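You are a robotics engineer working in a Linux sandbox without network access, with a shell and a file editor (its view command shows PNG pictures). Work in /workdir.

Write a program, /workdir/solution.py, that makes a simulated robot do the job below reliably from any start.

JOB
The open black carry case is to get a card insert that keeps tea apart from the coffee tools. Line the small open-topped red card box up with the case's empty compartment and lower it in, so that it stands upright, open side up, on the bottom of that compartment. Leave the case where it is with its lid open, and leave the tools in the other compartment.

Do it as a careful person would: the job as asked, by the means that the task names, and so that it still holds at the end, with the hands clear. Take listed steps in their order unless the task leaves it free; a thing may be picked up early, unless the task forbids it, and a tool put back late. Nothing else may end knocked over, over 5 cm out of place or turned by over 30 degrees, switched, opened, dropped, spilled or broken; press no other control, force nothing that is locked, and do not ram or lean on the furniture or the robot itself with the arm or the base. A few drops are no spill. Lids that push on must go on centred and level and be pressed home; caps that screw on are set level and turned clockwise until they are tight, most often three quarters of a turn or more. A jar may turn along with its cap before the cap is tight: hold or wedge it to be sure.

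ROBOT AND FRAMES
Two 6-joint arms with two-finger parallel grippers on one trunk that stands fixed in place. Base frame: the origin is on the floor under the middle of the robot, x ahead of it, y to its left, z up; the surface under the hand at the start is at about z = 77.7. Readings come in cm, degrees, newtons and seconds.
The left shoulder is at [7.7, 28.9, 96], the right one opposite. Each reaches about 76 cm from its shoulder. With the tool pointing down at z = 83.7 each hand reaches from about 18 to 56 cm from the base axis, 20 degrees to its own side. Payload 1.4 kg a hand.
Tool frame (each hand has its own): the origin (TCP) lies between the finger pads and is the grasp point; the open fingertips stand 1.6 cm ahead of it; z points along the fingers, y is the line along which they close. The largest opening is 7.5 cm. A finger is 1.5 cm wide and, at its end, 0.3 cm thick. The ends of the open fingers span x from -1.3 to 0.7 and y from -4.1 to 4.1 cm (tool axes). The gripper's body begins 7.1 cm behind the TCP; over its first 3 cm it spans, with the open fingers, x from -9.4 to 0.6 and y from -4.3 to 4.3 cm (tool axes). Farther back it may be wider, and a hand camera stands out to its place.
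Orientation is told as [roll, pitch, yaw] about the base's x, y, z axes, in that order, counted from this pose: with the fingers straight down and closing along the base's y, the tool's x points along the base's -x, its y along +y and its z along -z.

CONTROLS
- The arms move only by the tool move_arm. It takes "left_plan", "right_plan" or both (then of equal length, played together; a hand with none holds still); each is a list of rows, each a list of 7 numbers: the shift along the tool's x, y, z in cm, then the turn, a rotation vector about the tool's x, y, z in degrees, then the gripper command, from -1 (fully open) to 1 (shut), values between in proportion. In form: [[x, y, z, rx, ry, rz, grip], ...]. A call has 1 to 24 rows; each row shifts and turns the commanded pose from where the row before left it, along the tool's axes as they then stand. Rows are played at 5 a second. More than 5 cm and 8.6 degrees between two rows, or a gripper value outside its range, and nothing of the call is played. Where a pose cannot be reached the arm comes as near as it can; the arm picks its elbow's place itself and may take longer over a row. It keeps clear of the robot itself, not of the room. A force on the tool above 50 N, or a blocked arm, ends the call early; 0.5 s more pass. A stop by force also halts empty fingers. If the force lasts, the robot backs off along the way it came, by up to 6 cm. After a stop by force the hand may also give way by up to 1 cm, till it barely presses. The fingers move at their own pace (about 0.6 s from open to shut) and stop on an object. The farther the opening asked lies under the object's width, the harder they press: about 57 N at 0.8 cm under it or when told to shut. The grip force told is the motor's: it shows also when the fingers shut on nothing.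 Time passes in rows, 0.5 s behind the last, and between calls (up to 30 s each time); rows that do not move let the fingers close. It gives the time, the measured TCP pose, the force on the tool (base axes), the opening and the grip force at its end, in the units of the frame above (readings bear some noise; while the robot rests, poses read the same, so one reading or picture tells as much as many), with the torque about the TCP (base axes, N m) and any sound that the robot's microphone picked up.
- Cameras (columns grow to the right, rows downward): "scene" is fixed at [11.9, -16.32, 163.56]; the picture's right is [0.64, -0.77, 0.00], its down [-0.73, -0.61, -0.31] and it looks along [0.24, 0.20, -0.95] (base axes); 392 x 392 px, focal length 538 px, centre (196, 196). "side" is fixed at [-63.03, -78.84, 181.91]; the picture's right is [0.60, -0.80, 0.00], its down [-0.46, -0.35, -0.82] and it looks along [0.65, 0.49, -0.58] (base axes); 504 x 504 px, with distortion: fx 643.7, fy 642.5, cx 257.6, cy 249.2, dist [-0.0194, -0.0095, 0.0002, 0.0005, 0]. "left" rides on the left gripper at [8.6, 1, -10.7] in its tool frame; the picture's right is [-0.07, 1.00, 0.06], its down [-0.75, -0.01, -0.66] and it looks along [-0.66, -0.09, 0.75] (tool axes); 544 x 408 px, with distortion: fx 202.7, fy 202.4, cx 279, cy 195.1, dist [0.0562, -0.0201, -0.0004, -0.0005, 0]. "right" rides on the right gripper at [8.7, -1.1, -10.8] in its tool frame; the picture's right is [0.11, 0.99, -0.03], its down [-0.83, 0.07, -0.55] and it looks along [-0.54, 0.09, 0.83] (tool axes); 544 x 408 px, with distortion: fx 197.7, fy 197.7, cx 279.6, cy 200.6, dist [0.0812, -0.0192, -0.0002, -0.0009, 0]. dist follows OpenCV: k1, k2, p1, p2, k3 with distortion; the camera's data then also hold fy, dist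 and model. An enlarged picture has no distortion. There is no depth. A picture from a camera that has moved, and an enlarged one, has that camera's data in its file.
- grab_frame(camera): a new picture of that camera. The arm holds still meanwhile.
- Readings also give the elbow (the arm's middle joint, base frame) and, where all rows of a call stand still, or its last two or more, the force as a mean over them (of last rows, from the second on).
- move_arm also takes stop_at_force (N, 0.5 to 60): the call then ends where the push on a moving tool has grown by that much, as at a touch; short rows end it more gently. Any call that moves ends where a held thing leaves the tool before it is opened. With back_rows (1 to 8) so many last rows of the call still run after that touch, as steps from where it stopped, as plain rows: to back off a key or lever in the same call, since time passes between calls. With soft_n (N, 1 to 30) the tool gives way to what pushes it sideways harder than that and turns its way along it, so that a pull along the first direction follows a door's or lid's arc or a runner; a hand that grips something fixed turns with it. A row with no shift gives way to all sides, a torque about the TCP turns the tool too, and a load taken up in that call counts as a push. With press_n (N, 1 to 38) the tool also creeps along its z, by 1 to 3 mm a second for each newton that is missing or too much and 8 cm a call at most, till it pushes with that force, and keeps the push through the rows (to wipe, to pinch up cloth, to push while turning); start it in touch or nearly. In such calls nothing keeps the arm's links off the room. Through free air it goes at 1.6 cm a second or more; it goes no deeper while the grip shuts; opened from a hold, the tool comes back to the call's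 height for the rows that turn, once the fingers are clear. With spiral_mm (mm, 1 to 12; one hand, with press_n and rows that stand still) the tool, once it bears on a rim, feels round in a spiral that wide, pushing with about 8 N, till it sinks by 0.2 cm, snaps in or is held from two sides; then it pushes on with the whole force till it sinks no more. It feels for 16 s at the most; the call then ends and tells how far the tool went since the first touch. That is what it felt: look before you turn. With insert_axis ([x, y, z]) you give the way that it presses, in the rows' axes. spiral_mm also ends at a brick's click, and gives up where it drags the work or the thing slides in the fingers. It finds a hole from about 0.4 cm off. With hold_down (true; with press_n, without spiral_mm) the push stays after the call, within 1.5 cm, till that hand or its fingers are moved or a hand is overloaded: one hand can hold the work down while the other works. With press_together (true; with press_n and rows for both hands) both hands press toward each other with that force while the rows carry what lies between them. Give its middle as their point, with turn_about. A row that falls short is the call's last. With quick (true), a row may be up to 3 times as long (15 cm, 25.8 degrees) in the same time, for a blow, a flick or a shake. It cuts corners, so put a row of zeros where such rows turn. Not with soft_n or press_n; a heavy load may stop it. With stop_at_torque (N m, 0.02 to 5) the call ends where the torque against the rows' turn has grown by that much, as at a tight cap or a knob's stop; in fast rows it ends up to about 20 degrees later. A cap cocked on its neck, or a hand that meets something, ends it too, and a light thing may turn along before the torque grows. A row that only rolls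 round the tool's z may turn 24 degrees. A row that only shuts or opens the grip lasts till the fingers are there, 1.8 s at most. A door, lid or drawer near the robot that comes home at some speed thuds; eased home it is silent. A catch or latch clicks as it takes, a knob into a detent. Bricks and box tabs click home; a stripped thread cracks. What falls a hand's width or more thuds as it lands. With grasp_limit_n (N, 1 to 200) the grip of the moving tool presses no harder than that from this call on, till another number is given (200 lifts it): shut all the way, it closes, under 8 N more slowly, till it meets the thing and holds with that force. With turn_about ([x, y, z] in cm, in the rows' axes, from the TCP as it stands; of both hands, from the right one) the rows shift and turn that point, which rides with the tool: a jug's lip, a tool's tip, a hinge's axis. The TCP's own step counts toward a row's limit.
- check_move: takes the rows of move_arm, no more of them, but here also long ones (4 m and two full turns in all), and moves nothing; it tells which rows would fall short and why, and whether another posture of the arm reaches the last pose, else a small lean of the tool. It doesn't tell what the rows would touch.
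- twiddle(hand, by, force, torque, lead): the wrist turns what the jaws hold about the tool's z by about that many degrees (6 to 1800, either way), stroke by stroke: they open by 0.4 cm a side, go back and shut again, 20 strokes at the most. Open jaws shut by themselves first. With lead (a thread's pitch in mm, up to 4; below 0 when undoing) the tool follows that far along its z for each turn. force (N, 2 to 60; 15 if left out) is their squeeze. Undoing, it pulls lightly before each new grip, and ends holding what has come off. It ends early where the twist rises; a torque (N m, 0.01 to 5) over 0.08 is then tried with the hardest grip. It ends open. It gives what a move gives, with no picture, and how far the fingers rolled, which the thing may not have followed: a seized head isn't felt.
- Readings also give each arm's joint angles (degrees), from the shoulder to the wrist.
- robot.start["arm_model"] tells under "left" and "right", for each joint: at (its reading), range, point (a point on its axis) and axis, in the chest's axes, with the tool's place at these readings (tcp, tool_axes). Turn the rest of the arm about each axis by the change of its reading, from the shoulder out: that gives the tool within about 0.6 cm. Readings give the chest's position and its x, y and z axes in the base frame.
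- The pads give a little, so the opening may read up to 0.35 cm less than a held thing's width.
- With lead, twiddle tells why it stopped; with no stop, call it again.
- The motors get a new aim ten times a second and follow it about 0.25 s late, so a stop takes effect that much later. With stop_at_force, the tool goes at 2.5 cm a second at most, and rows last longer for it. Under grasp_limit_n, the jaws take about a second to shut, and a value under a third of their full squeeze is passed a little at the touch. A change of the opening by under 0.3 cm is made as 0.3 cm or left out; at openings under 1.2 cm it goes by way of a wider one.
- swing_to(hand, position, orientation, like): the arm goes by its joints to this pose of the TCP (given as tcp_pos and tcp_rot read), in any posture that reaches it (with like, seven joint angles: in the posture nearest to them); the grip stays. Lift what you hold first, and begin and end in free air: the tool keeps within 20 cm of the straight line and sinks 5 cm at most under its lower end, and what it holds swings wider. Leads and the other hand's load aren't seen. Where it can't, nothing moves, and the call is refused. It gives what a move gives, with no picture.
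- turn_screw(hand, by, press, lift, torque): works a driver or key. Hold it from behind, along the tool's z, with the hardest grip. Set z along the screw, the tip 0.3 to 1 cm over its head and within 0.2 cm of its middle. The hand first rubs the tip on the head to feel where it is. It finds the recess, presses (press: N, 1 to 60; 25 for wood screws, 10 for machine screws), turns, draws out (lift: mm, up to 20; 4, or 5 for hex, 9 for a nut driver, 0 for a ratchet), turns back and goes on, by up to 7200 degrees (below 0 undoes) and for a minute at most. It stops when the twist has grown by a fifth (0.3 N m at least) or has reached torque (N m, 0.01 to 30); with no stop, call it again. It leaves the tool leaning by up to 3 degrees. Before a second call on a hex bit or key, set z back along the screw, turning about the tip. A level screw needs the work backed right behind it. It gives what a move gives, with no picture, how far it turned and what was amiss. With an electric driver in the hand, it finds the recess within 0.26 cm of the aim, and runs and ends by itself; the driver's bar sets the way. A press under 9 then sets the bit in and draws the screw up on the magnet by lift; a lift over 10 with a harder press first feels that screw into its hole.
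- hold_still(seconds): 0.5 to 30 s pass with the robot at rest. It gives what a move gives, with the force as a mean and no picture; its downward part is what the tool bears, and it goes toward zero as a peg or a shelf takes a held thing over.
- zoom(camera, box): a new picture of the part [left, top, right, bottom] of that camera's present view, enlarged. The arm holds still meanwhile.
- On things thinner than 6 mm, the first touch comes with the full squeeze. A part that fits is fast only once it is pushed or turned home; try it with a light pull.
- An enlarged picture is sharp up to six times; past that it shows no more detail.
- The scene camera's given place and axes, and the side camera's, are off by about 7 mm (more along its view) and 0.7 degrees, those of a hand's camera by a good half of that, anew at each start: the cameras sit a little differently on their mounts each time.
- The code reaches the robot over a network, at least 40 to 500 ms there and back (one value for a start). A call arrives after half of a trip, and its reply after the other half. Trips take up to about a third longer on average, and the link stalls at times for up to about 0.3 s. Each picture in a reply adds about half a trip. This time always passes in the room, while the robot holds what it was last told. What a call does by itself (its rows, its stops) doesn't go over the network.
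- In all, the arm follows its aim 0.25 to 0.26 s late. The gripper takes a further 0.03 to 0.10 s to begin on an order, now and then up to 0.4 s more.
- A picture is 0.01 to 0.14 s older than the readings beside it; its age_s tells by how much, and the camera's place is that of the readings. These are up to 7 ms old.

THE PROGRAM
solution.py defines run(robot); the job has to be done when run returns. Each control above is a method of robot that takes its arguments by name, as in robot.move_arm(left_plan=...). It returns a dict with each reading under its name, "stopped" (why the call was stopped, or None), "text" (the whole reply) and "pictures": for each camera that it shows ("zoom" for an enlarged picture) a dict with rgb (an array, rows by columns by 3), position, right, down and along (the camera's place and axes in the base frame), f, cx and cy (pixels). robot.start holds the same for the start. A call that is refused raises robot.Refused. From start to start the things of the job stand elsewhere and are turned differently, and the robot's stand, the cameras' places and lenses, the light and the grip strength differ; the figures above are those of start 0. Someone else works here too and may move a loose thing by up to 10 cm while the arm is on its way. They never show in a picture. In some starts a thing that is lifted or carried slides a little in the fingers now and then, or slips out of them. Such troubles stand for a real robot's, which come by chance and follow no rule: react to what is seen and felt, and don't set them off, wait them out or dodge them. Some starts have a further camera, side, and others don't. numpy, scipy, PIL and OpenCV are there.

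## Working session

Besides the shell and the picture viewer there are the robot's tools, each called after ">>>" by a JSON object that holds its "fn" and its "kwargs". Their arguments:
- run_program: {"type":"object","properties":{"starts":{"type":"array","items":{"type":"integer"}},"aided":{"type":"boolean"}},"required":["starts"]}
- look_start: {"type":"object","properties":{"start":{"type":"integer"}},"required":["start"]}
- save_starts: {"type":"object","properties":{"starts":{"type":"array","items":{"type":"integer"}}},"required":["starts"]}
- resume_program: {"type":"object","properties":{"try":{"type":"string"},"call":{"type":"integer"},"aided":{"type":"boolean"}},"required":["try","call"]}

Start 0 reads:
t: 0.0
left_tcp_pos: [31.91, 9.42, 95.29]
left_tcp_rot: [-0.5, 0.0, -0.3]
left_force: [0.1, 0.2, -0.6]
left_ft_torque: [-0.03, -0.01, 0.02]
left_width: 7.51
left_gripper_force: 0.0
left_joint angles: [34.0, 20.6, 0.0, 86.3, 72.8, 89.6, 33.7]
left_elbow: [15.4, 23.71, 120.69]
right_tcp_pos: [31.3, -23.98, 98.24]
right_tcp_rot: [0.4, -0.1, -0.1]
right_force: [-1.3, 0.3, 0.9]
right_ft_torque: [0.05, -0.04, -0.03]
right_width: 7.51
right_gripper_force: 0.0
right_joint angles: [11.2, 6.5, 0.0, 97.2, 76.1, 89.6, 11.3]
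right_elbow: [10.88, -29.02, 122.19]
chest position: [0.02, 0.0, 96.02]
chest axes: [[1.0, 0.0, 0.0], [0.0, 1.0, 0.0], [0.0, 0.0, 1.0]]
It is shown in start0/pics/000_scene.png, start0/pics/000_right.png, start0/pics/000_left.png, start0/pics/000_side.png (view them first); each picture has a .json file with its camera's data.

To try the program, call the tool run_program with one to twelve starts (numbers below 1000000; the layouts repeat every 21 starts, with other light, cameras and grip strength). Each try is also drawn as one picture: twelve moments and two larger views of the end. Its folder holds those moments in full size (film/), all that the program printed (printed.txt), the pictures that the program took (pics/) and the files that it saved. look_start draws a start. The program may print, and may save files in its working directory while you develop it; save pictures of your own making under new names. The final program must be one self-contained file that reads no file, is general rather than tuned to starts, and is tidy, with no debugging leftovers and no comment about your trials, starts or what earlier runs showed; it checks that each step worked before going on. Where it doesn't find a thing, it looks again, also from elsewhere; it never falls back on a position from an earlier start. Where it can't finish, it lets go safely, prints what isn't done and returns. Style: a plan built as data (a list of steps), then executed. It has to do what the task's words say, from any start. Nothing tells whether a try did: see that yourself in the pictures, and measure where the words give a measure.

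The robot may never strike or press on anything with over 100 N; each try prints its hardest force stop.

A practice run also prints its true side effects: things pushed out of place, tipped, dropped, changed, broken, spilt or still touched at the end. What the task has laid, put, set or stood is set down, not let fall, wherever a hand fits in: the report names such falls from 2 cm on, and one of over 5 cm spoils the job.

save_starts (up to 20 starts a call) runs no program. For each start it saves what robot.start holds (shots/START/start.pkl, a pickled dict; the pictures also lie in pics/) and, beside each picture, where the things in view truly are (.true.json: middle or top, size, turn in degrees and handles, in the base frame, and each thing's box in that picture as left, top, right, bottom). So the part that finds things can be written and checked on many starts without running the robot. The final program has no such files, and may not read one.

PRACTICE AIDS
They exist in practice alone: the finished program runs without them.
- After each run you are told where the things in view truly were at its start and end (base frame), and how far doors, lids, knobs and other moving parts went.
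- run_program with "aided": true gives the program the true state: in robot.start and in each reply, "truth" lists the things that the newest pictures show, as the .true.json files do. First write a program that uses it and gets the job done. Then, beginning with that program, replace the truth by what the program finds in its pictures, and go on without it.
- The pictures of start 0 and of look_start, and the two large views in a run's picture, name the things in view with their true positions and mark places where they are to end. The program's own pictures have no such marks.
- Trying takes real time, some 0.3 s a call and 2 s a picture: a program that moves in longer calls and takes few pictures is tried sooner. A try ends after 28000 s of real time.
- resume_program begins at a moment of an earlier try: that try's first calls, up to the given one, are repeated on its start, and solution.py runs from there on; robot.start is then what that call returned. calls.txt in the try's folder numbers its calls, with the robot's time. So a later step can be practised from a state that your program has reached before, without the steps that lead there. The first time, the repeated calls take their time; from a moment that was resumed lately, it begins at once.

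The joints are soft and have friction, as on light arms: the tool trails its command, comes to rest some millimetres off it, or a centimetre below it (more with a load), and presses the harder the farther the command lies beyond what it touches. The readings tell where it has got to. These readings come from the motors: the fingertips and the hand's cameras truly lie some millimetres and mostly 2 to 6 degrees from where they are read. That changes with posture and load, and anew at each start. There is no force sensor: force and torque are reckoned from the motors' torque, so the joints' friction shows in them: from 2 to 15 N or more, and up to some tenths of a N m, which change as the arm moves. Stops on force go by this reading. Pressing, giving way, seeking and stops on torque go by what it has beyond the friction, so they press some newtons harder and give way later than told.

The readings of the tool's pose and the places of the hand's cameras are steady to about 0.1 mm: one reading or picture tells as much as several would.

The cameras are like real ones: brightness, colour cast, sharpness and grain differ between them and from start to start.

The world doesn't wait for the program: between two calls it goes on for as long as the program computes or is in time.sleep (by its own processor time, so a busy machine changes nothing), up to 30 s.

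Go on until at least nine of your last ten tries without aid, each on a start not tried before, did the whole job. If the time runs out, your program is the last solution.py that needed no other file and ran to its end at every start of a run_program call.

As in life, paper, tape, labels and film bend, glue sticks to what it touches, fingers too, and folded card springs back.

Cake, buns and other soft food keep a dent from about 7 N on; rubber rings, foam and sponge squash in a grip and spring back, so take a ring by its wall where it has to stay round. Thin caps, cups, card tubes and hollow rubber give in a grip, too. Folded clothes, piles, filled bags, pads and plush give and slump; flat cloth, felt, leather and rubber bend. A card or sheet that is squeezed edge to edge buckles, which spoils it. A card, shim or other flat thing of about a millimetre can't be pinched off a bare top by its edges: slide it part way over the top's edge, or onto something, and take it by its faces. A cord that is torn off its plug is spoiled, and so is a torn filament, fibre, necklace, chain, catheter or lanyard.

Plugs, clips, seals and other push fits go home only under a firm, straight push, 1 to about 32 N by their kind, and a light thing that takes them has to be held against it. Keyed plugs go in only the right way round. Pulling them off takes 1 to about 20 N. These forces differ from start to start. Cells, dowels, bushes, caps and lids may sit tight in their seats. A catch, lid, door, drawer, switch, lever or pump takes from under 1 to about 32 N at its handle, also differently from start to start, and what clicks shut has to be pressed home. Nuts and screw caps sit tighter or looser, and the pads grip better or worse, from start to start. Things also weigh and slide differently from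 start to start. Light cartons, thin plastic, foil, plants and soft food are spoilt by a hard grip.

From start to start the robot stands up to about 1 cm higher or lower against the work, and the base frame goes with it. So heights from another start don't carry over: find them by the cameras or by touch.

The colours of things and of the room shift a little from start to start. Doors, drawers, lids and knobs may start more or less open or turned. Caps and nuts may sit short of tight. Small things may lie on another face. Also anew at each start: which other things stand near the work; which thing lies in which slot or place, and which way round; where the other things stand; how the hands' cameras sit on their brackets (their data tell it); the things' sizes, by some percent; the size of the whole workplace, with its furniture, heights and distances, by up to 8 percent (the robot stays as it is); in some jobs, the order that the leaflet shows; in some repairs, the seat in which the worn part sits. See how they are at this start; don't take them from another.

```bash
cd /workdir; ls -laR . | head -50; cat start0/pics/*.json; nproc; free -g; python3 -c "import cv2, scipy, numpy; print(cv2.__version__, scipy.__version__, numpy.__version__)"; pip list 2>/dev/null
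```

```text
.:
total 16
drwxr-xr-x  4 agent agent 4096 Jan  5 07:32 .
drwxr-xr-x 22 root  root  4096 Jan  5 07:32 ..
drwxr-xr-x  2 agent agent 4096 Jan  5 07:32 pics
drwxr-xr-x  3 agent agent 4096 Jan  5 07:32 start0

./pics:
total 8
drwxr-xr-x 2 agent agent 4096 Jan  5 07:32 .
drwxr-xr-x 4 agent agent 4096 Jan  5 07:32 ..

./start0:
total 12
drwxr-xr-x 3 agent agent 4096 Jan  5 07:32 .
drwxr-xr-x 4 agent agent 4096 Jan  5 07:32 ..
drwxr-xr-x 2 agent agent 4096 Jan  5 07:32 pics

./start0/pics:
total 1252
drwxr-xr-x 2 agent agent   4096 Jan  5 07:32 .
drwxr-xr-x 3 agent agent   4096 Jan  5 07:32 ..
-rw-r--r-- 1 agent agent    277 Jan  1  1970 000_left.json
-rw-r--r-- 1 agent agent 338175 Jan  1  1970 000_left.png
-rw-r--r-- 1 agent agent    273 Jan  1  1970 000_right.json
-rw-r--r-- 1 agent agent 291177 Jan  1  1970 000_right.png
-rw-r--r-- 1 agent agent    196 Jan  1  1970 000_scene.json
-rw-r--r-- 1 agent agent 238357 Jan  1  1970 000_scene.png
-rw-r--r-- 1 agent agent    277 Jan  1  1970 000_side.json
-rw-r--r-- 1 agent agent 377903 Jan  1  1970 000_side.png
{"position": [23.3, 10.56, 105.89], "right": [0.0729, 0.9949, -0.0695], "down": [0.7484, -0.0085, 0.6632], "along": [0.6592, -0.1004, -0.7452], "f": 202.7, "cx": 279.0, "cy": 195.1, "fy": 202.4, "dist": [0.0562, -0.0201, -0.0004, -0.0005, 0], "model": "radial", "age_s": 0.048}{"position": [22.69, -25.06, 108.88], "right": [-0.1102, 0.9932, 0.04], "down": [0.8302, 0.0698, 0.553], "along": [0.5464, 0.0941, -0.8323], "f": 197.7, "cx": 279.6, "cy": 200.6, "fy": 197.7, "dist": [0.0812, -0.0192, -0.0002, -0.0009, 0], "model": "radial", "age_s": 0.03}{"position": [11.9, -16.32, 163.56], "right": [0.6379, -0.7701, 0.0], "down": [-0.7332, -0.6074, -0.3059], "along": [0.2356, 0.1951, -0.9521], "f": 538.5, "cx": 196.0, "cy":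 196.0, "age_s": 0.059}{"position": [-63.03, -78.84, 181.91], "right": [0.5977, -0.8017, 0.0], "down": [-0.4633, -0.3454, -0.8161], "along": [0.6543, 0.4878, -0.5779], "f": 643.7, "cx": 257.6, "cy": 249.2, "fy": 642.5, "dist": [-0.0194, -0.0095, 0.0002, 0.0005, 0], "model": "radial", "age_s": 0.073}2
               total        used        free      shared  buff/cache   available
Mem:               3           0           3           0           0           3
Swap:              0           0           0
4.12.0 1.16.1 2.3.5
```

View /workdir/start0/pics/000_scene.png

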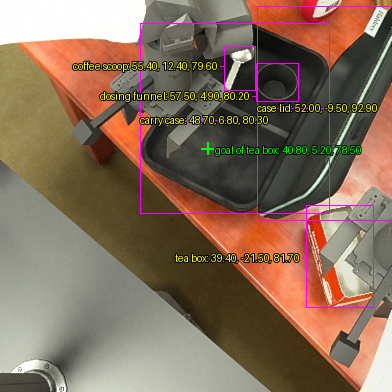

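View /workdir/start0/pics/000_right.png

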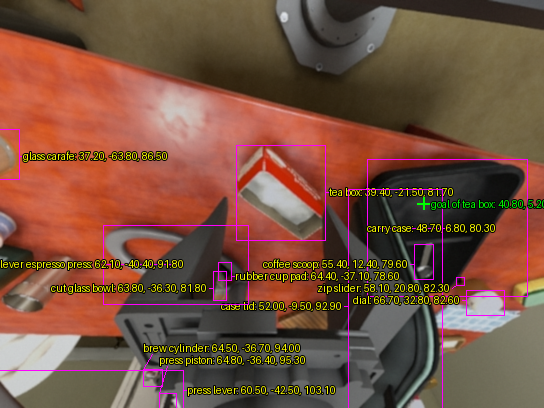

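View /workdir/start0/pics/000_left.png

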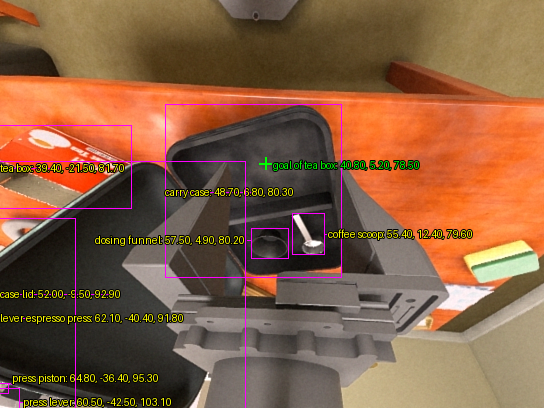

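View /workdir/start0/pics/000_side.png

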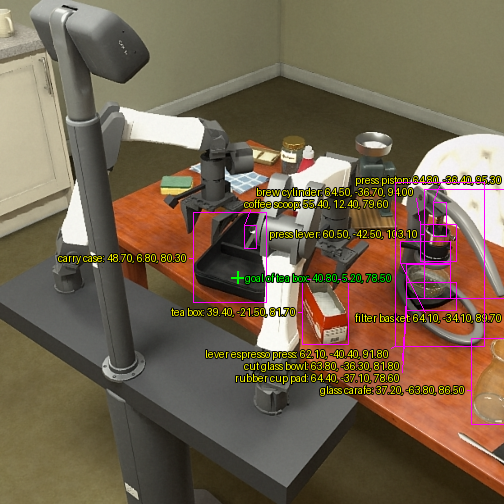

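>>> {"fn": "save_starts", "kwargs": {"starts": [0,1,2,3,4,5,6,7,8,9,10,11,12,13,14,15,16,17,18,19]}}

```text
shots/0: start.pkl, pics/000_scene.true.json, pics/000_right.true.json, pics/000_left.true.json, pics/000_side.true.json
shots/1: start.pkl, pics/000_scene.true.json, pics/000_right.true.json, pics/000_left.true.json, pics/000_side.true.json
shots/2: start.pkl, pics/000_scene.true.json, pics/000_right.true.json, pics/000_left.true.json, pics/000_side.true.json
shots/3: start.pkl, pics/000_scene.true.json, pics/000_right.true.json, pics/000_left.true.json, pics/000_side.true.json
shots/4: start.pkl, pics/000_scene.true.json, pics/000_right.true.json, pics/000_left.true.json, pics/000_side.true.json
shots/5: start.pkl, pics/000_scene.true.json, pics/000_right.true.json, pics/000_left.true.json, pics/000_side.true.json
shots/6: start.pkl, pics/000_scene.true.json, pics/000_right.true.json, pics/000_left.true.json, pics/000_side.true.json
shots/7: start.pkl, pics/000_scene.true.json, pics/000_right.true.json, pics/000_left.true.json, pics/000_side.true.json
shots/8: start.pkl, pics/000_scene.true.json, pics/000_right.true.json, pics/000_left.true.json, pics/000_side.true.json
shots/9: start.pkl, pics/000_scene.true.json, pics/000_right.true.json, pics/000_left.true.json, pics/000_side.true.json
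shots/10: start.pkl, pics/000_scene.true.json, pics/000_right.true.json, pics/000_left.true.json, pics/000_side.true.json
shots/11: start.pkl, pics/000_scene.true.json, pics/000_right.true.json, pics/000_left.true.json, pics/000_side.true.json
shots/12: start.pkl, pics/000_scene.true.json, pics/000_right.true.json, pics/000_left.true.json, pics/000_side.true.json
shots/13: start.pkl, pics/000_scene.true.json, pics/000_right.true.json, pics/000_left.true.json, pics/000_side.true.json
shots/14: start.pkl, pics/000_scene.true.json, pics/000_right.true.json, pics/000_left.true.json, pics/000_side.true.json
shots/15: start.pkl, pics/000_scene.true.json, pics/000_right.true.json, pics/000_left.true.json, pics/000_side.true.json
shots/16: start.pkl, pics/000_scene.true.json, pics/000_right.true.json, pics/000_left.true.json, pics/000_side.true.json
shots/17: start.pkl, pics/000_scene.true.json, pics/000_right.true.json, pics/000_left.true.json, pics/000_side.true.json
shots/18: start.pkl, pics/000_scene.true.json, pics/000_right.true.json, pics/000_left.true.json, pics/000_side.true.json
shots/19: start.pkl, pics/000_scene.true.json, pics/000_right.true.json, pics/000_left.true.json, pics/000_side.true.json
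```

>>> {"fn": "save_starts", "kwargs": {"starts": [20,21,22,23,24,25,26,27,28,29,30,31,32,33,34,35,36,37,38,39]}}

```text
shots/20: start.pkl, pics/000_scene.true.json, pics/000_right.true.json, pics/000_left.true.json, pics/000_side.true.json
shots/21: start.pkl, pics/000_scene.true.json, pics/000_right.true.json, pics/000_left.true.json, pics/000_side.true.json
shots/22: start.pkl, pics/000_scene.true.json, pics/000_right.true.json, pics/000_left.true.json, pics/000_side.true.json
shots/23: start.pkl, pics/000_scene.true.json, pics/000_right.true.json, pics/000_left.true.json, pics/000_side.true.json
shots/24: start.pkl, pics/000_scene.true.json, pics/000_right.true.json, pics/000_left.true.json, pics/000_side.true.json
shots/25: start.pkl, pics/000_scene.true.json, pics/000_right.true.json, pics/000_left.true.json, pics/000_side.true.json
shots/26: start.pkl, pics/000_scene.true.json, pics/000_right.true.json, pics/000_left.true.json, pics/000_side.true.json
shots/27: start.pkl, pics/000_scene.true.json, pics/000_right.true.json, pics/000_left.true.json, pics/000_side.true.json
shots/28: start.pkl, pics/000_scene.true.json, pics/000_right.true.json, pics/000_left.true.json, pics/000_side.true.json
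shots/29: start.pkl, pics/000_scene.true.json, pics/000_right.true.json, pics/000_left.true.json, pics/000_side.true.json
shots/30: start.pkl, pics/000_scene.true.json, pics/000_right.true.json, pics/000_left.true.json, pics/000_side.true.json
shots/31: start.pkl, pics/000_scene.true.json, pics/000_right.true.json, pics/000_left.true.json, pics/000_side.true.json
shots/32: start.pkl, pics/000_scene.true.json, pics/000_right.true.json, pics/000_left.true.json, pics/000_side.true.json
shots/33: start.pkl, pics/000_scene.true.json, pics/000_right.true.json, pics/000_left.true.json, pics/000_side.true.json
shots/34: start.pkl, pics/000_scene.true.json, pics/000_right.true.json, pics/000_left.true.json, pics/000_side.true.json
shots/35: start.pkl, pics/000_scene.true.json, pics/000_right.true.json, pics/000_left.true.json, pics/000_side.true.json
shots/36: start.pkl, pics/000_scene.true.json, pics/000_right.true.json, pics/000_left.true.json, pics/000_side.true.json
shots/37: start.pkl, pics/000_scene.true.json, pics/000_right.true.json, pics/000_left.true.json, pics/000_side.true.json
shots/38: start.pkl, pics/000_scene.true.json, pics/000_right.true.json, pics/000_left.true.json, pics/000_side.true.json
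shots/39: start.pkl, pics/000_scene.true.json, pics/000_right.true.json, pics/000_left.true.json, pics/000_side.true.json
```

```bash
cd /workdir; ls shots/0 shots/0/pics; cat shots/0/pics/000_scene.true.json; echo; cat shots/0/pics/000_right.true.json; python3 -c "
import pickle
s=pickle.load(open('shots/0/start.pkl','rb'))
for k,v in s.items():
    if k!='pictures': print(k, ':', v)
for k,v in s['pictures'].items(): print(k, {a:(b if a!='rgb' else b.shape) for a,b in v.items()})
"; python3 -c "import matplotlib; print(matplotlib.__version__)"; python3 -c "import torch"; python3 -c "import sklearn"; which gcc g++ cc; python3 --version
```

```text
shots/0:
pics
start.pkl

shots/0/pics:
000_left.json
000_left.png
000_left.true.json
000_right.json
000_right.png
000_right.true.json
000_scene.json
000_scene.png
000_scene.true.json
000_side.json
000_side.png
000_side.true.json
{"time_s": 0.0, "things": [{"name": "tea box", "centre": [39.4, -21.5, 81.7], "size": [14.4, 6.8, 8.0], "yaw": 52.0, "tilt": 0, "foot_top_z": [77.7, 85.7], "box": [306, 205, 373, 307]}, {"name": "carry case right compartment", "top": [40.8, 5.2, 78.5], "size": [12.4, 16.5], "yaw": -169.0}, {"name": "carry case", "centre": [48.7, 6.8, 80.3], "size": [32.0, 21.7, 5.3], "yaw": -169.0, "tilt": 0, "foot_top_z": [77.7, 83.0], "box": [140, 23, 329, 213]}, {"name": "case lid", "centre": [52.0, -9.5, 92.9], "handles": [[46.3, -12.6, 104.5]], "moves": "turns", "axis": [0.98, 0.2, 0.0], "pivot": [50.9, -3.9, 83.1], "now": 105.0, "shut_open": [0.0, 105.0], "box": [257, 6, 392, 220]}, {"name": "dosing funnel", "centre": [57.5, 4.9, 80.2], "size": [7.3, 7.1, 3.3], "yaw": -166.0, "tilt": 0, "foot_top_z": [78.5, 81.8], "box": [256, 63, 298, 101]}, {"name": "coffee scoop", "centre": [55.4, 12.4, 79.6], "size": [12.1,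 4.4, 2.2], "yaw": -161.0, "tilt": 0, "foot_top_z": [78.5, 80.7], "handles": [[52.6, 11.4, 80.5]], "box": [224, 46, 255, 90]}, {"name": "zip slider", "centre": [58.1, 20.8, 82.3], "handles": [[58.0, 21.3, 81.4]], "moves": "slides", "axis": [0.98, 0.2, 0.0], "now": 23.93, "shut_open": [0.0, 23.9]}, {"name": "press lever", "centre": [60.5, -42.5, 103.1], "handles": [[55.1, -50.3, 101.5]], "moves": "turns", "axis": [-0.82, 0.57, 0.0], "pivot": [67.7, -32.1, 104.0], "now": -0.0, "shut_open": [0.0, 110.0]}, {"name": "press piston", "centre": [64.8, -36.4, 95.3], "moves": "slides", "axis": [0.0, 0.0, 1.0], "now": -0.0, "shut_open": [-0.1, 8.9]}, {"name": "brew cylinder", "centre": [64.5, -36.7, 94.0], "size": [7.6, 6.5, 6.6], "yaw": -124.0, "tilt": 0, "foot_top_z": [90.7, 97.3]}, {"name": "filter basket", "centre": [64.1, -34.1, 89.7], "size": [12.3, 7.4, 4.6], "yaw": 107.0, "tilt": 0, "foot_top_z": [87.4, 92.0], "handles": [[63.0, -30.4, 91.2]]}, {"name": "lever espresso press", "centre": [62.1, -40.4, 91.8], "size": [31.6, 16.2, 28.3], "yaw": -125.0, "tilt": 0, "foot_top_z": [77.7, 106.0]}, {"name": "cut glass bowl", "centre": [63.8, -36.3, 81.8], "size": [10.7, 10.5, 4.7], "yaw": -97.0, "tilt": 0, "foot_top_z": [79.4, 84.2]}, {"name": "rubber cup pad", "centre": [64.4, -37.1, 78.6], "size": [10.1, 11.7, 1.7], "yaw": -125.0, "tilt": 0, "foot_top_z": [77.7, 79.4]}, {"name": "glass carafe", "centre": [37.2, -63.8, 86.5], "size": [8.4, 8.2, 17.6], "yaw": -62.0, "tilt": 0, "foot_top_z": [77.7, 95.3]}, {"name": "dial", "centre": [66.7, 32.8, 82.6], "moves": "turns", "axis": [0.0, 0.0, -1.0], "pivot": [66.7, 32.8, 81.8], "now": 0.0, "shut_open": [0.0, 355.0]}]}
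{"time_s": 0.0, "things": [{"name": "tea box", "centre": [39.4, -21.5, 81.7], "size": [14.4, 6.8, 8.0], "yaw": 52.0, "tilt": 0, "foot_top_z": [77.7, 85.7], "box": [236, 145, 325, 240]}, {"name": "carry case right compartment", "top": [40.8, 5.2, 78.5], "size": [12.4, 16.5], "yaw": -169.0}, {"name": "carry case", "centre": [48.7, 6.8, 80.3], "size": [32.0, 21.7, 5.3], "yaw": -169.0, "tilt": 0, "foot_top_z": [77.7, 83.0], "box": [367, 159, 527, 296]}, {"name": "case lid", "centre": [52.0, -9.5, 92.9], "handles": [[46.3, -12.6, 104.5]], "moves": "turns", "axis": [0.98, 0.2, 0.0], "pivot": [50.9, -3.9, 83.1], "now": 105.0, "shut_open": [0.0, 105.0], "box": [348, 189, 442, 413]}, {"name": "dosing funnel", "centre": [57.5, 4.9, 80.2], "size": [7.3, 7.1, 3.3], "yaw": -166.0, "tilt": 0, "foot_top_z": [78.5, 81.8]}, {"name": "coffee scoop", "centre": [55.4, 12.4, 79.6], "size": [12.1, 4.4, 2.2], "yaw": -161.0, "tilt": 0, "foot_top_z": [78.5, 80.7], "handles": [[52.6, 11.4, 80.5]], "box": [414, 244, 433, 279]}, {"name": "zip slider", "centre": [58.1, 20.8, 82.3], "handles": [[58.0, 21.3, 81.4]], "moves": "slides", "axis": [0.98, 0.2, 0.0], "now": 23.93, "shut_open": [0.0, 23.9], "box": [456, 277, 464, 285]}, {"name": "press lever", "centre": [60.5, -42.5, 103.1], "handles": [[55.1, -50.3, 101.5]], "moves": "turns", "axis": [-0.82, 0.57, 0.0], "pivot": [67.7, -32.1, 104.0], "now": -0.0, "shut_open": [0.0, 110.0], "box": [-5, 370, 183, 413]}, {"name": "press piston", "centre": [64.8, -36.4, 95.3], "moves": "slides", "axis": [0.0, 0.0, 1.0], "now": -0.0, "shut_open": [-0.1, 8.9], "box": [159, 393, 176, 412]}, {"name": "brew cylinder", "centre": [64.5, -36.7, 94.0], "size": [7.6, 6.5, 6.6], "yaw": -124.0, "tilt": 0, "foot_top_z": [90.7, 97.3], "box": [143, 369, 162, 386]}, {"name": "filter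 basket", "centre": [64.1, -34.1, 89.7], "size": [12.3, 7.4, 4.6], "yaw": 107.0, "tilt": 0, "foot_top_z": [87.4, 92.0], "handles": [[63.0, -30.4, 91.2]]}, {"name": "lever espresso press", "centre": [62.1, -40.4, 91.8], "size": [31.6, 16.2, 28.3], "yaw": -125.0, "tilt": 0, "foot_top_z": [77.7, 106.0], "box": [103, 225, 248, 304]}, {"name": "cut glass bowl", "centre": [63.8, -36.3, 81.8], "size": [10.7, 10.5, 4.7], "yaw": -97.0, "tilt": 0, "foot_top_z": [79.4, 84.2], "box": [213, 271, 226, 300]}, {"name": "rubber cup pad", "centre": [64.4, -37.1, 78.6], "size": [10.1, 11.7, 1.7], "yaw": -125.0, "tilt": 0, "foot_top_z": [77.7, 79.4], "box": [218, 262, 231, 280]}, {"name": "glass carafe", "centre": [37.2, -63.8, 86.5], "size": [8.4, 8.2, 17.6], "yaw": -62.0, "tilt": 0, "foot_top_z": [77.7, 95.3], "box": [-5, 129, 19, 179]}, {"name": "dial", "centre": [66.7, 32.8, 82.6], "moves": "turns", "axis": [0.0, 0.0, -1.0], "pivot": [66.7, 32.8, 81.8], "now": 0.0, "shut_open": [0.0, 355.0], "box": [466, 290, 504, 315]}]}stopped : None
text : t: 0.0
left_tcp_pos: [31.91, 9.42, 95.29]
left_tcp_rot: [-0.5, 0.0, -0.3]
left_force: [0.1, 0.2, -0.6]
left_ft_torque: [-0.03, -0.01, 0.02]
left_width: 7.51
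left_gripper_force: 0.0
left_joint angles: [34.0, 20.6, 0.0, 86.3, 72.8, 89.6, 33.7]
left_elbow: [15.4, 23.71, 120.69]
right_tcp_pos: [31.3, -23.98, 98.24]
right_tcp_rot: [0.4, -0.1, -0.1]
right_force: [-1.3, 0.3, 0.9]
right_ft_torque: [0.05, -0.04, -0.03]
right_width: 7.51
right_gripper_force: 0.0
right_joint angles: [11.2, 6.5, 0.0, 97.2, 76.1, 89.6, 11.3]
right_elbow: [10.88, -29.02, 122.19]
chest position: [0.02, 0.0, 96.02]
chest axes: [[1.0, 0.0, 0.0], [0.0, 1.0, 0.0], [0.0, 0.0, 1.0]]
t : 0.0
left_tcp_pos : [31.91, 9.42, 95.29]
left_tcp_rot : [-0.5, 0.0, -0.3]
left_force : [0.1, 0.2, -0.6]
left_ft_torque : [-0.03, -0.01, 0.02]
left_width : 7.51
left_gripper_force : 0.0
left_joint angles : [34.0, 20.6, 0.0, 86.3, 72.8, 89.6, 33.7]
left_elbow : [15.4, 23.71, 120.69]
right_tcp_pos : [31.3, -23.98, 98.24]
right_tcp_rot : [0.4, -0.1, -0.1]
right_force : [-1.3, 0.3, 0.9]
right_ft_torque : [0.05, -0.04, -0.03]
right_width : 7.51
right_gripper_force : 0.0
right_joint angles : [11.2, 6.5, 0.0, 97.2, 76.1, 89.6, 11.3]
right_elbow : [10.88, -29.02, 122.19]
chest position : [0.02, 0.0, 96.02]
chest axes : [[1.0, 0.0, 0.0], [0.0, 1.0, 0.0], [0.0, 0.0, 1.0]]
arm_model : {'left': {'at': [34.01, 20.62, 0.0, 86.29, 72.77, 89.57, 33.74], 'range': [[-148.0, 173.0], [-88.0, 118.0], [0.0, 0.0], [2.0, 175.0], [-88.0, 88.0], [2.0, 178.0], [-118.0, 118.0]], 'point': [[6.0, 30.0, -4.09], [7.66, 28.88, 0.0], [7.66, 28.88, 0.0], [15.37, 23.68, 24.71], [36.24, 9.59, 23.32], [39.55, 7.36, 15.94], [36.28, 9.54, 12.39]], 'axis': [[0.0, 0.0, -1.0], [0.5593, 0.8289, 0.0], [0.0, 0.0, 0.0], [0.5593, 0.8289, 0.0], [0.5593, 0.8289, 0.0], [0.8289, -0.5593, 0.0056], [-0.0005, 0.0093, 1.0]], 'slides': [False, False, False, False, False, False, False], 'tcp': [31.89, 9.43, -0.71], 'tool_axes': [[-1.0, 0.0047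, -0.0006], [0.0048, 0.9999, -0.0093], [0.0005, -0.0093, -1.0]]}, 'right': {'at': [11.19, 6.51, 0.0, 97.16, 76.14, 89.61, 11.32], 'range': [[-148.0, 173.0], [-88.0, 118.0], [0.0, 0.0], [2.0, 175.0], [-88.0, 88.0], [2.0, 178.0], [-118.0, 118.0]], 'point': [[6.0, -30.0, -4.09], [7.96, -29.61, 0.0], [7.96, -29.61, 0.0], [10.9, -29.03, 26.23], [35.64, -24.13, 26.27], [39.54, -23.37, 18.88], [35.67, -24.11, 15.34]], 'axis': [[0.0, 0.0, 1.0], [-0.194, 0.981, 0.0], [0.0, 0.0, 0.0], [-0.194, 0.981, 0.0], [-0.194, 0.981, 0.0], [-0.981, -0.194, -0.0034], [0.002, 0.0073, -1.0]], 'slides': [False, False, False, False, False, False, False], 'tcp': [31.3, -24.0, 2.23], 'tool_axes': [[-1.0, 0.0022, -0.002], [0.0022, 1.0, 0.0073], [0.002, 0.0073, -1.0]]}}
scene {'position': array([ 11.9 , -16.32, 163.56]), 'right': array([ 0.6379, -0.7701,  0.    ]), 'down': array([-0.7332, -0.6074, -0.3059]), 'along': array([ 0.2356,  0.1951, -0.9521]), 'f': 538.5, 'cx': 196.0, 'cy': 196.0, 'age_s': 0.059, 'rgb': (392, 392, 3)}
right {'position': array([ 22.69, -25.06, 108.88]), 'right': array([-0.1102,  0.9932,  0.04  ]), 'down': array([0.8302, 0.0698, 0.553 ]), 'along': array([ 0.5464,  0.0941, -0.8323]), 'f': 197.7, 'cx': 279.6, 'cy': 200.6, 'fy': 197.7, 'dist': array([ 0.0812, -0.0192, -0.0002, -0.0009,  0.    ]), 'model': 'radial', 'age_s': 0.03, 'rgb': (408, 544, 3)}
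left {'position': array([ 23.3 ,  10.56, 105.89]), 'right': array([ 0.0729,  0.9949, -0.0695]), 'down': array([ 0.7484, -0.0085,  0.6632]), 'along': array([ 0.6592, -0.1004, -0.7452]), 'f': 202.7, 'cx': 279.0, 'cy': 195.1, 'fy': 202.4, 'dist': array([ 0.0562, -0.0201, -0.0004, -0.0005,  0.    ]), 'model': 'radial', 'age_s': 0.048, 'rgb': (408, 544, 3)}
side {'position': array([-63.03, -78.84, 181.91]), 'right': array([ 0.5977, -0.8017,  0.    ]), 'down': array([-0.4633, -0.3454, -0.8161]), 'along': array([ 0.6543,  0.4878, -0.5779]), 'f': 643.7, 'cx': 257.6, 'cy': 249.2, 'fy': 642.5, 'dist': array([-0.0194, -0.0095,  0.0002,  0.0005,  0.    ]), 'model': 'radial', 'age_s': 0.073, 'rgb': (504, 504, 3)}
Python 3.13.15Traceback (most recent call last):
  File "<string>", line 1, in <module>
    import matplotlib; print(matplotlib.__version__)
    ^^^^^^^^^^^^^^^^^
ModuleNotFoundError: No module named 'matplotlib'
Traceback (most recent call last):
  File "<string>", line 1, in <module>
    import torch
ModuleNotFoundError: No module named 'torch'
Traceback (most recent call last):
  File "<string>", line 1, in <module>
    import sklearn
ModuleNotFoundError: No module named 'sklearn'
which: no gcc in (/usr/local/sbin:/usr/local/bin:/usr/sbin:/usr/bin:/sbin:/bin)
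which: no g++ in (/usr/local/sbin:/usr/local/bin:/usr/sbin:/usr/bin:/sbin:/bin)
which: no cc in (/usr/local/sbin:/usr/local/bin:/usr/sbin:/usr/bin:/sbin:/bin)
```

```bash
cd /workdir; mkdir -p dev; cat > dev/tab.py <<'E'
import pickle, json, glob, sys
def truth(s):
    d={}
    for f in glob.glob(f'/workdir/shots/{s}/pics/*.true.json'):
        for t in json.load(open(f))['things']: d[t['name']]=t
    return d
if __name__=='__main__':
  for s in range(int(sys.argv[1]),int(sys.argv[2])):
    d=truth(s); st=pickle.load(open(f'/workdir/shots/{s}/start.pkl','rb'))
    b=d['tea box']; c=[v for k,v in d.items() if 'compartment' in k]; cs=d['carry case']; l=d['case lid']
    print(s,'box',b['centre'],b['size'],b['yaw'],'|',[(x['name'][11:16],x['top'],x['size'],x['yaw']) for x in c],'| case',cs['centre'],cs['size'],cs['foot_top_z'],'| lid',l['centre'],l['now'], list(st['pictures']))
    print('     ',st['left_tcp_pos'],st['right_tcp_pos'],st['pictures']['scene']['position'],st['pictures']['scene']['along'],st['pictures']['scene']['f'],st['pictures']['scene']['rgb'].shape,st['pictures']['right']['rgb'].shape,st['pictures']['right']['f'])
E
python3 dev/tab.py 0 40
```

```text
0 box [39.4, -21.5, 81.7] [14.4, 6.8, 8.0] 52.0 | [('right', [40.8, 5.2, 78.5], [12.4, 16.5], -169.0)] | case [48.7, 6.8, 80.3] [32.0, 21.7, 5.3] [77.7, 83.0] | lid [52.0, -9.5, 92.9] 105.0 ['scene', 'right', 'left', 'side']
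      [31.91, 9.42, 95.29] [31.3, -23.98, 98.24] [ 11.9  -16.32 163.56] [ 0.2356  0.1951 -0.9521] 538.5 (392, 392, 3) (408, 544, 3) 197.7
1 box [41.4, -10.3, 74.9] [13.5, 6.3, 7.5] -77.0 | [('right', [52.9, 19.2, 71.9], [11.5, 15.4], -162.0)] | case [60.0, 21.4, 73.6] [29.8, 20.2, 4.9] [71.1, 76.1] | lid [64.7, 6.6, 85.3] 105.0 ['scene', 'right', 'left', 'side']
      [33.56, 20.94, 91.87] [27.6, -44.24, 95.99] [ 15.69 -30.18 164.81] [ 0.2695  0.3924 -0.8794] 538.5 (392, 392, 3) (408, 544, 3) 232.6
2 box [43.3, -8.3, 74.5] [13.3, 6.3, 7.4] 103.0 | [('right', [45.3, 19.1, 71.5], [11.4, 15.2], -75.0)] | case [43.4, 26.2, 73.2] [29.4, 19.9, 4.8] [70.8, 75.6] | lid [58.2, 30.2, 84.7] 105.0 ['scene', 'right', 'left', 'side']
      [35.95, 21.32, 94.43] [31.03, -12.07, 97.7] [ 60.15   2.86 152.1 ] [-0.3482  0.0359 -0.9367] 538.5 (392, 392, 3) (408, 544, 3) 203.6
3 box [48.9, -4.9, 75.0] [13.3, 6.3, 7.4] -80.0 | [('right', [60.9, 27.6, 72.1], [11.4, 15.2], 18.0)] | case [53.9, 25.2, 73.7] [29.4, 19.9, 4.8] [71.3, 76.1] | lid [49.0, 39.8, 85.3] 105.0 ['scene', 'right', 'left', 'side']
      [33.46, 20.8, 96.04] [37.04, -46.8, 90.6] [ 49.41 -26.97 172.95] [-0.0771  0.3681 -0.9266] 538.5 (392, 392, 3) (408, 544, 3) 207.3
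4 box [41.1, -20.8, 75.5] [13.4, 6.3, 7.5] -60.0 | [('right', [50.0, 14.7, 72.5], [11.5, 15.3], -166.0)] | case [57.3, 16.4, 74.2] [29.7, 20.1, 4.9] [71.8, 76.7] | lid [60.9, 1.4, 85.8] 105.0 ['scene', 'right', 'left', 'side']
      [30.59, 13.48, 96.72] [33.38, -21.02, 96.86] [ 54.64  18.54 157.19] [-0.1799 -0.3033 -0.9358] 432.3 (392, 392, 3) (408, 544, 3) 216.4
5 box [55.1, -3.7, 74.4] [13.2, 6.2, 7.4] -165.0 | [('right', [60.4, 21.5, 71.4], [11.3, 15.1], 13.0)] | case [53.3, 19.8, 73.1] [29.3, 19.8, 4.8] [70.7, 75.5] | lid [49.8, 34.7, 84.6] 105.0 ['scene', 'right', 'left', 'side']
      [35.35, 17.79, 89.8] [31.7, -10.22, 98.16] [ 50.68  -6.77 157.64] [-0.0109  0.2138 -0.9768] 538.5 (392, 392, 3) (408, 544, 3) 177.7
6 box [42.1, -4.6, 73.6] [13.0, 6.1, 7.3] -40.0 | [('right', [54.5, 14.0, 70.7], [11.2, 14.9], -99.0)] | case [55.6, 21.2, 72.4] [28.9, 19.5, 4.7] [70.0, 74.7] | lid [70.5, 18.8, 83.7] 105.0 ['scene', 'right', 'left', 'side']
      [32.58, 22.49, 97.06] [27.78, -44.21, 99.45] [ 28.96  -6.83 167.74] [ 0.1057 -0.0668 -0.9922] 343.7 (392, 392, 3) (408, 544, 3) 192.6
7 box [45.0, -12.6, 74.4] [13.2, 6.2, 7.4] 73.0 | [('right', [51.8, 15.5, 71.5], [11.3, 15.1], -52.0)] | case [47.3, 21.3, 73.1] [29.3, 19.8, 4.8] [70.7, 75.5] | lid [59.4, 30.6, 84.6] 105.0 ['scene', 'right', 'left', 'side']
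      [36.32, 15.52, 89.69] [30.46, -13.63, 98.31] [ 55.59 -16.04 153.85] [-0.128   0.2652 -0.9557] 491.1 (392, 392, 3) (408, 544, 3) 201.8
8 box [45.3, -14.6, 72.0] [12.9, 6.1, 7.2] -67.0 | [('right', [46.4, 23.2, 69.1], [11.1, 14.8], 88.0)] | case [46.2, 16.0, 70.8] [28.7, 19.4, 4.7] [68.4, 73.1] | lid [31.3, 16.4, 82.0] 105.0 ['scene', 'right', 'left', 'side']
      [35.6, 17.16, 93.37] [36.56, -14.47, 93.75] [ 58.43  10.37 154.51] [-0.2855 -0.1373 -0.9485] 471.4 (392, 392, 3) (408, 544, 3) 219.1
9 box [42.6, -12.7, 71.9] [12.9, 6.1, 7.2] -97.0 | [('right', [50.4, 2.7, 69.0], [11.1, 14.7], -101.0)] | case [51.8, 9.8, 70.6] [28.6, 19.4, 4.7] [68.3, 73.0] | lid [66.4, 7.0, 81.8] 105.0 ['scene', 'right', 'left', 'side']
      [32.61, 7.65, 95.46] [30.36, -13.78, 95.81] [ 44.62 -30.63 147.04] [-0.0108  0.3941 -0.919 ] 538.5 (392, 392, 3) (408, 544, 3) 223.9
10 box [44.8, -19.9, 80.9] [14.4, 6.8, 8.0] 147.0 | [('right', [53.3, 2.7, 77.7], [12.3, 16.5], -82.0)] | case [52.1, 10.6, 79.5] [31.9, 21.6, 5.2] [76.9, 82.2] | lid [68.6, 13.0, 92.0] 105.0 ['scene', 'right', 'left', 'side']
      [32.25, 9.24, 94.44] [32.52, -22.31, 94.39] [ 63.41   5.54 158.43] [-0.2861 -0.2573 -0.923 ] 518.6 (392, 392, 3) (408, 544, 3) 228.0
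11 box [49.0, -11.9, 75.8] [13.6, 6.4, 7.6] -89.0 | [('right', [54.2, 9.4, 72.8], [11.7, 15.5], -75.0)] | case [52.2, 16.7, 74.5] [30.1, 20.4, 5.0] [72.0, 77.0] | lid [67.4, 20.8, 86.3] 105.0 ['scene', 'right', 'left', 'side']
      [37.65, 11.98, 89.1] [34.91, -18.31, 93.59] [ 50.85  -5.2  156.45] [-0.1466  0.0682 -0.9868] 538.5 (392, 392, 3) (408, 544, 3) 218.9
12 box [51.6, -14.4, 76.5] [13.6, 6.4, 7.6] -115.0 | [('right', [61.0, 7.2, 73.5], [11.6, 15.5], -5.0)] | case [53.4, 7.9, 75.2] [30.1, 20.4, 4.9] [72.7, 77.6] | lid [54.9, 23.6, 86.9] 105.0 ['scene', 'right', 'left', 'side']
      [32.2, 8.36, 93.69] [35.66, -16.98, 94.98] [ 23.46   8.25 153.05] [ 0.3087 -0.172  -0.9355] 530.3 (392, 392, 3) (408, 544, 3) 225.6
13 box [42.5, -7.9, 73.4] [13.0, 6.1, 7.3] -59.0 | [('right', [44.0, 9.7, 70.5], [11.2, 14.9], -95.0)] | case [44.6, 17.0, 72.2] [28.8, 19.5, 4.7] [69.8, 74.5] | lid [59.6, 15.7, 83.5] 105.0 ['scene', 'right', 'left', 'side']
      [31.29, 11.83, 94.93] [37.14, -13.2, 93.37] [ 10.13 -10.71 147.79] [ 0.3659  0.1757 -0.9139] 538.5 (392, 392, 3) (408, 544, 3) 183.6
14 box [37.0, -6.9, 76.9] [13.6, 6.4, 7.6] -116.0 | [('right', [61.4, 18.3, 73.9], [11.6, 15.5], 12.0)] | case [54.0, 16.7, 75.6] [30.0, 20.3, 4.9] [73.1, 78.1] | lid [50.8, 32.0, 87.4] 105.0 ['scene', 'right', 'left', 'side']
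      [38.36, 21.23, 92.44] [37.03, -13.32, 90.16] [ 21.49   2.58 164.94] [ 0.2168  0.0204 -0.976 ] 402.5 (392, 392, 3) (408, 544, 3) 209.9
15 box [46.3, -2.4, 81.1] [14.5, 6.8, 8.1] 164.0 | [('right', [44.0, 14.7, 77.9], [12.4, 16.6], -98.0)] | case [45.2, 22.7, 79.7] [32.1, 21.7, 5.3] [77.0, 82.3] | lid [61.8, 20.2, 92.3] 105.0 ['scene', 'right', 'left', 'side']
      [32.23, 22.73, 99.56] [35.55, -48.66, 94.63] [ 49.26 -19.56 174.27] [-0.1679  0.2526 -0.9529] 538.5 (392, 392, 3) (408, 544, 3) 213.8Traceback (most recent call last):
  File "/workdir/dev/tab.py", line 10, in <module>
    b=d['tea box']; c=[v for k,v in d.items() if 'compartment' in k]; cs=d['carry case']; l=d['case lid']
                                                                                            ~^^^^^^^^^^^^
KeyError: 'case lid'
```

```bash
cd /workdir; cat > dev/mont.py <<'E'
import cv2, numpy as np, sys
def mont(files, cols, out, size=None, labels=None):
    ims=[]
    for i,f in enumerate(files):
        im=cv2.imread(f) if isinstance(f,str) else f.copy()
        if size: im=cv2.resize(im,size,interpolation=cv2.INTER_AREA if size[0]<im.shape[1] else cv2.INTER_CUBIC)
        if labels: cv2.putText(im,str(labels[i]),(5,20),0,0.7,(0,255,255),2)
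        ims.append(im)
    while len(ims)%cols: ims.append(np.zeros_like(ims[0]))
    cv2.imwrite(out,np.vstack([np.hstack(ims[i:i+cols]) for i in range(0,len(ims),cols)]))
if __name__=='__main__':
    mont([f'shots/{s}/pics/000_scene.png' for s in range(12)],4,'dev/m_scene_a.png',(392,392),range(12))
    mont([f'shots/{s}/pics/000_scene.png' for s in range(12,24)],4,'dev/m_scene_b.png',(392,392),range(12,24))
    mont([f'shots/{s}/pics/000_right.png' for s in range(12)],3,'dev/m_right_a.png',(544,408),range(12))
    mont([f'shots/{s}/pics/000_left.png' for s in range(12)],3,'dev/m_left_a.png',(544,408),range(12))
E
python3 dev/mont.py
```

```text
(no output)
```

```bash
cd /workdir; sed -i "s/l=d\['case lid'\]/l=d.get('case lid',dict(centre=None,now=None))/" dev/tab.py; python3 dev/tab.py 16 40 | cut -c1-230 | grep -v '^   '
```

```text
16 box [52.2, -9.3, 82.6] [14.6, 6.9, 8.1] -176.0 | [('right', [60.6, 13.3, 79.3], [12.5, 16.6], -103.0)] | case [62.5, 21.2, 81.2] [32.2, 21.8, 5.3] [78.5, 83.8] | lid None None ['scene', 'right', 'left', 'side']
17 box [39.0, 3.6, 83.7] [14.7, 6.9, 8.2] -56.0 | [('right', [50.0, 30.2, 80.5], [12.6, 16.8], 0.0)] | case [41.9, 30.2, 82.3] [32.5, 22.0, 5.4] [79.7, 85.0] | lid [41.8, 47.1, 95.1] 105.0 ['scene', 'right', 'left', 'side']
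18 box [37.2, -9.7, 73.6] [13.0, 6.1, 7.3] -53.0 | [('right', [53.9, 16.5, 70.7], [11.2, 14.9], 3.0)] | case [46.7, 16.1, 72.4] [28.8, 19.5, 4.7] [70.0, 74.7] | lid [45.9, 31.2, 83.7] 105.0 ['scene', 'right', 'left', 'side']
19 box [51.9, -13.7, 82.2] [14.4, 6.8, 8.0] -145.0 | [('right', [67.1, 7.8, 79.0], [12.3, 16.5], 3.0)] | case [59.1, 7.3, 80.8] [31.9, 21.6, 5.2] [78.2, 83.4] | lid [58.2, 23.9, 93.3] 105.0 ['scene', 'right', 'left', 'side']
20 box [42.2, -22.3, 73.9] [13.0, 6.1, 7.3] 116.0 | [('right', [47.9, 14.2, 71.1], [11.2, 14.9], 100.0)] | case [49.2, 7.0, 72.7] [28.9, 19.6, 4.8] [70.3, 75.1] | lid [34.3, 4.5, 84.0] 105.0 ['scene', 'right', 'left', 'side']
21 box [39.4, -21.5, 81.7] [14.4, 6.8, 8.0] 52.0 | [('right', [40.8, 5.2, 78.5], [12.4, 16.5], -169.0)] | case [48.7, 6.8, 80.3] [32.0, 21.7, 5.3] [77.7, 83.0] | lid [52.0, -9.5, 92.9] 105.0 ['scene', 'right', 'left', 'side']
22 box [41.4, -10.3, 74.9] [13.5, 6.3, 7.5] -77.0 | [('right', [52.9, 19.2, 71.9], [11.5, 15.4], -162.0)] | case [60.0, 21.4, 73.6] [29.8, 20.2, 4.9] [71.1, 76.1] | lid [64.7, 6.6, 85.3] 105.0 ['scene', 'right', 'left', 'side']
23 box [43.3, -8.3, 74.5] [13.3, 6.3, 7.4] 103.0 | [('right', [45.3, 19.0, 71.5], [11.4, 15.2], -75.0)] | case [43.4, 26.2, 73.2] [29.4, 19.9, 4.8] [70.8, 75.6] | lid [58.2, 30.2, 84.7] 105.0 ['scene', 'right', 'left', 'side']
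24 box [48.9, -4.9, 75.0] [13.3, 6.3, 7.4] -80.0 | [('right', [60.9, 27.6, 72.1], [11.4, 15.2], 18.0)] | case [53.9, 25.2, 73.7] [29.4, 19.9, 4.8] [71.3, 76.1] | lid [49.0, 39.8, 85.3] 105.0 ['scene', 'right', 'left', 'side']
25 box [41.1, -20.8, 75.5] [13.4, 6.3, 7.5] -60.0 | [('right', [50.0, 14.7, 72.5], [11.5, 15.3], -166.0)] | case [57.3, 16.4, 74.2] [29.7, 20.1, 4.9] [71.8, 76.7] | lid [60.9, 1.4, 85.8] 105.0 ['scene', 'right', 'left', 'side']
26 box [55.1, -3.7, 74.4] [13.2, 6.2, 7.4] -165.0 | [('right', [60.4, 21.5, 71.4], [11.3, 15.1], 13.0)] | case [53.3, 19.8, 73.1] [29.3, 19.8, 4.8] [70.7, 75.5] | lid [49.8, 34.7, 84.6] 105.0 ['scene', 'right', 'left', 'side']
27 box [42.1, -4.6, 73.6] [13.0, 6.1, 7.3] -40.0 | [('right', [54.5, 14.0, 70.7], [11.2, 14.9], -99.0)] | case [55.6, 21.2, 72.4] [28.9, 19.5, 4.7] [70.0, 74.7] | lid None None ['scene', 'right', 'left', 'side']
28 box [45.0, -12.6, 74.4] [13.2, 6.2, 7.4] 73.0 | [('right', [51.8, 15.5, 71.5], [11.3, 15.1], -52.0)] | case [47.3, 21.3, 73.1] [29.3, 19.8, 4.8] [70.7, 75.5] | lid [59.4, 30.6, 84.6] 105.0 ['scene', 'right', 'left', 'side']
29 box [45.3, -14.6, 72.0] [12.9, 6.1, 7.2] -67.0 | [('right', [46.4, 23.2, 69.1], [11.1, 14.8], 88.0)] | case [46.2, 16.0, 70.8] [28.7, 19.4, 4.7] [68.4, 73.1] | lid [31.3, 16.4, 82.0] 105.0 ['scene', 'right', 'left', 'side']
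30 box [42.6, -12.7, 71.9] [12.9, 6.1, 7.2] -97.0 | [('right', [50.4, 2.7, 69.0], [11.1, 14.7], -101.0)] | case [51.8, 9.8, 70.6] [28.6, 19.4, 4.7] [68.3, 73.0] | lid [66.4, 7.0, 81.8] 105.0 ['scene', 'right', 'left', 'side']
31 box [44.8, -19.9, 80.9] [14.4, 6.8, 8.0] 147.0 | [('right', [53.3, 2.7, 77.7], [12.3, 16.5], -82.0)] | case [52.1, 10.6, 79.5] [31.9, 21.6, 5.2] [76.9, 82.2] | lid [68.6, 13.0, 92.0] 105.0 ['scene', 'right', 'left', 'side']
32 box [49.0, -11.9, 75.8] [13.6, 6.4, 7.6] -89.0 | [('right', [54.2, 9.4, 72.8], [11.7, 15.5], -75.0)] | case [52.2, 16.7, 74.5] [30.1, 20.4, 5.0] [72.0, 77.0] | lid [67.4, 20.8, 86.3] 105.0 ['scene', 'right', 'left', 'side']
33 box [51.6, -14.4, 76.5] [13.6, 6.4, 7.6] -115.0 | [('right', [61.0, 7.2, 73.5], [11.6, 15.5], -5.0)] | case [53.4, 7.9, 75.2] [30.1, 20.4, 4.9] [72.7, 77.6] | lid [54.9, 23.6, 86.9] 105.0 ['scene', 'right', 'left', 'side']
34 box [42.5, -7.9, 73.4] [13.0, 6.1, 7.3] -59.0 | [('right', [44.0, 9.7, 70.5], [11.2, 14.9], -95.0)] | case [44.6, 17.0, 72.2] [28.8, 19.5, 4.7] [69.8, 74.5] | lid [59.6, 15.8, 83.5] 105.0 ['scene', 'right', 'left', 'side']
35 box [37.0, -6.9, 76.9] [13.6, 6.4, 7.6] -116.0 | [('right', [61.4, 18.3, 73.9], [11.6, 15.5], 12.0)] | case [54.0, 16.7, 75.6] [30.0, 20.3, 4.9] [73.1, 78.1] | lid [50.8, 32.0, 87.4] 105.0 ['scene', 'right', 'left', 'side']
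36 box [46.3, -2.4, 81.1] [14.5, 6.8, 8.1] 164.0 | [('right', [44.0, 14.7, 77.9], [12.4, 16.6], -98.0)] | case [45.2, 22.7, 79.7] [32.1, 21.7, 5.3] [77.0, 82.3] | lid [61.8, 20.2, 92.3] 105.0 ['scene', 'right', 'left', 'side']
37 box [52.2, -9.3, 82.6] [14.6, 6.9, 8.1] -176.0 | [('right', [60.6, 13.3, 79.3], [12.5, 16.6], -103.0)] | case [62.5, 21.2, 81.2] [32.2, 21.8, 5.3] [78.5, 83.8] | lid None None ['scene', 'right', 'left', 'side']
38 box [39.0, 3.6, 83.7] [14.7, 6.9, 8.2] -56.0 | [('right', [50.0, 30.2, 80.5], [12.6, 16.8], 0.0)] | case [41.9, 30.2, 82.3] [32.5, 22.0, 5.4] [79.7, 85.0] | lid [41.8, 47.1, 95.1] 105.0 ['scene', 'right', 'left', 'side']
39 box [37.2, -9.7, 73.6] [13.0, 6.1, 7.3] -53.0 | [('right', [53.9, 16.5, 70.7], [11.2, 14.9], 3.0)] | case [46.7, 16.1, 72.4] [28.8, 19.5, 4.7] [70.0, 74.7] | lid [45.9, 31.2, 83.7] 105.0 ['scene', 'right', 'left', 'side']
```

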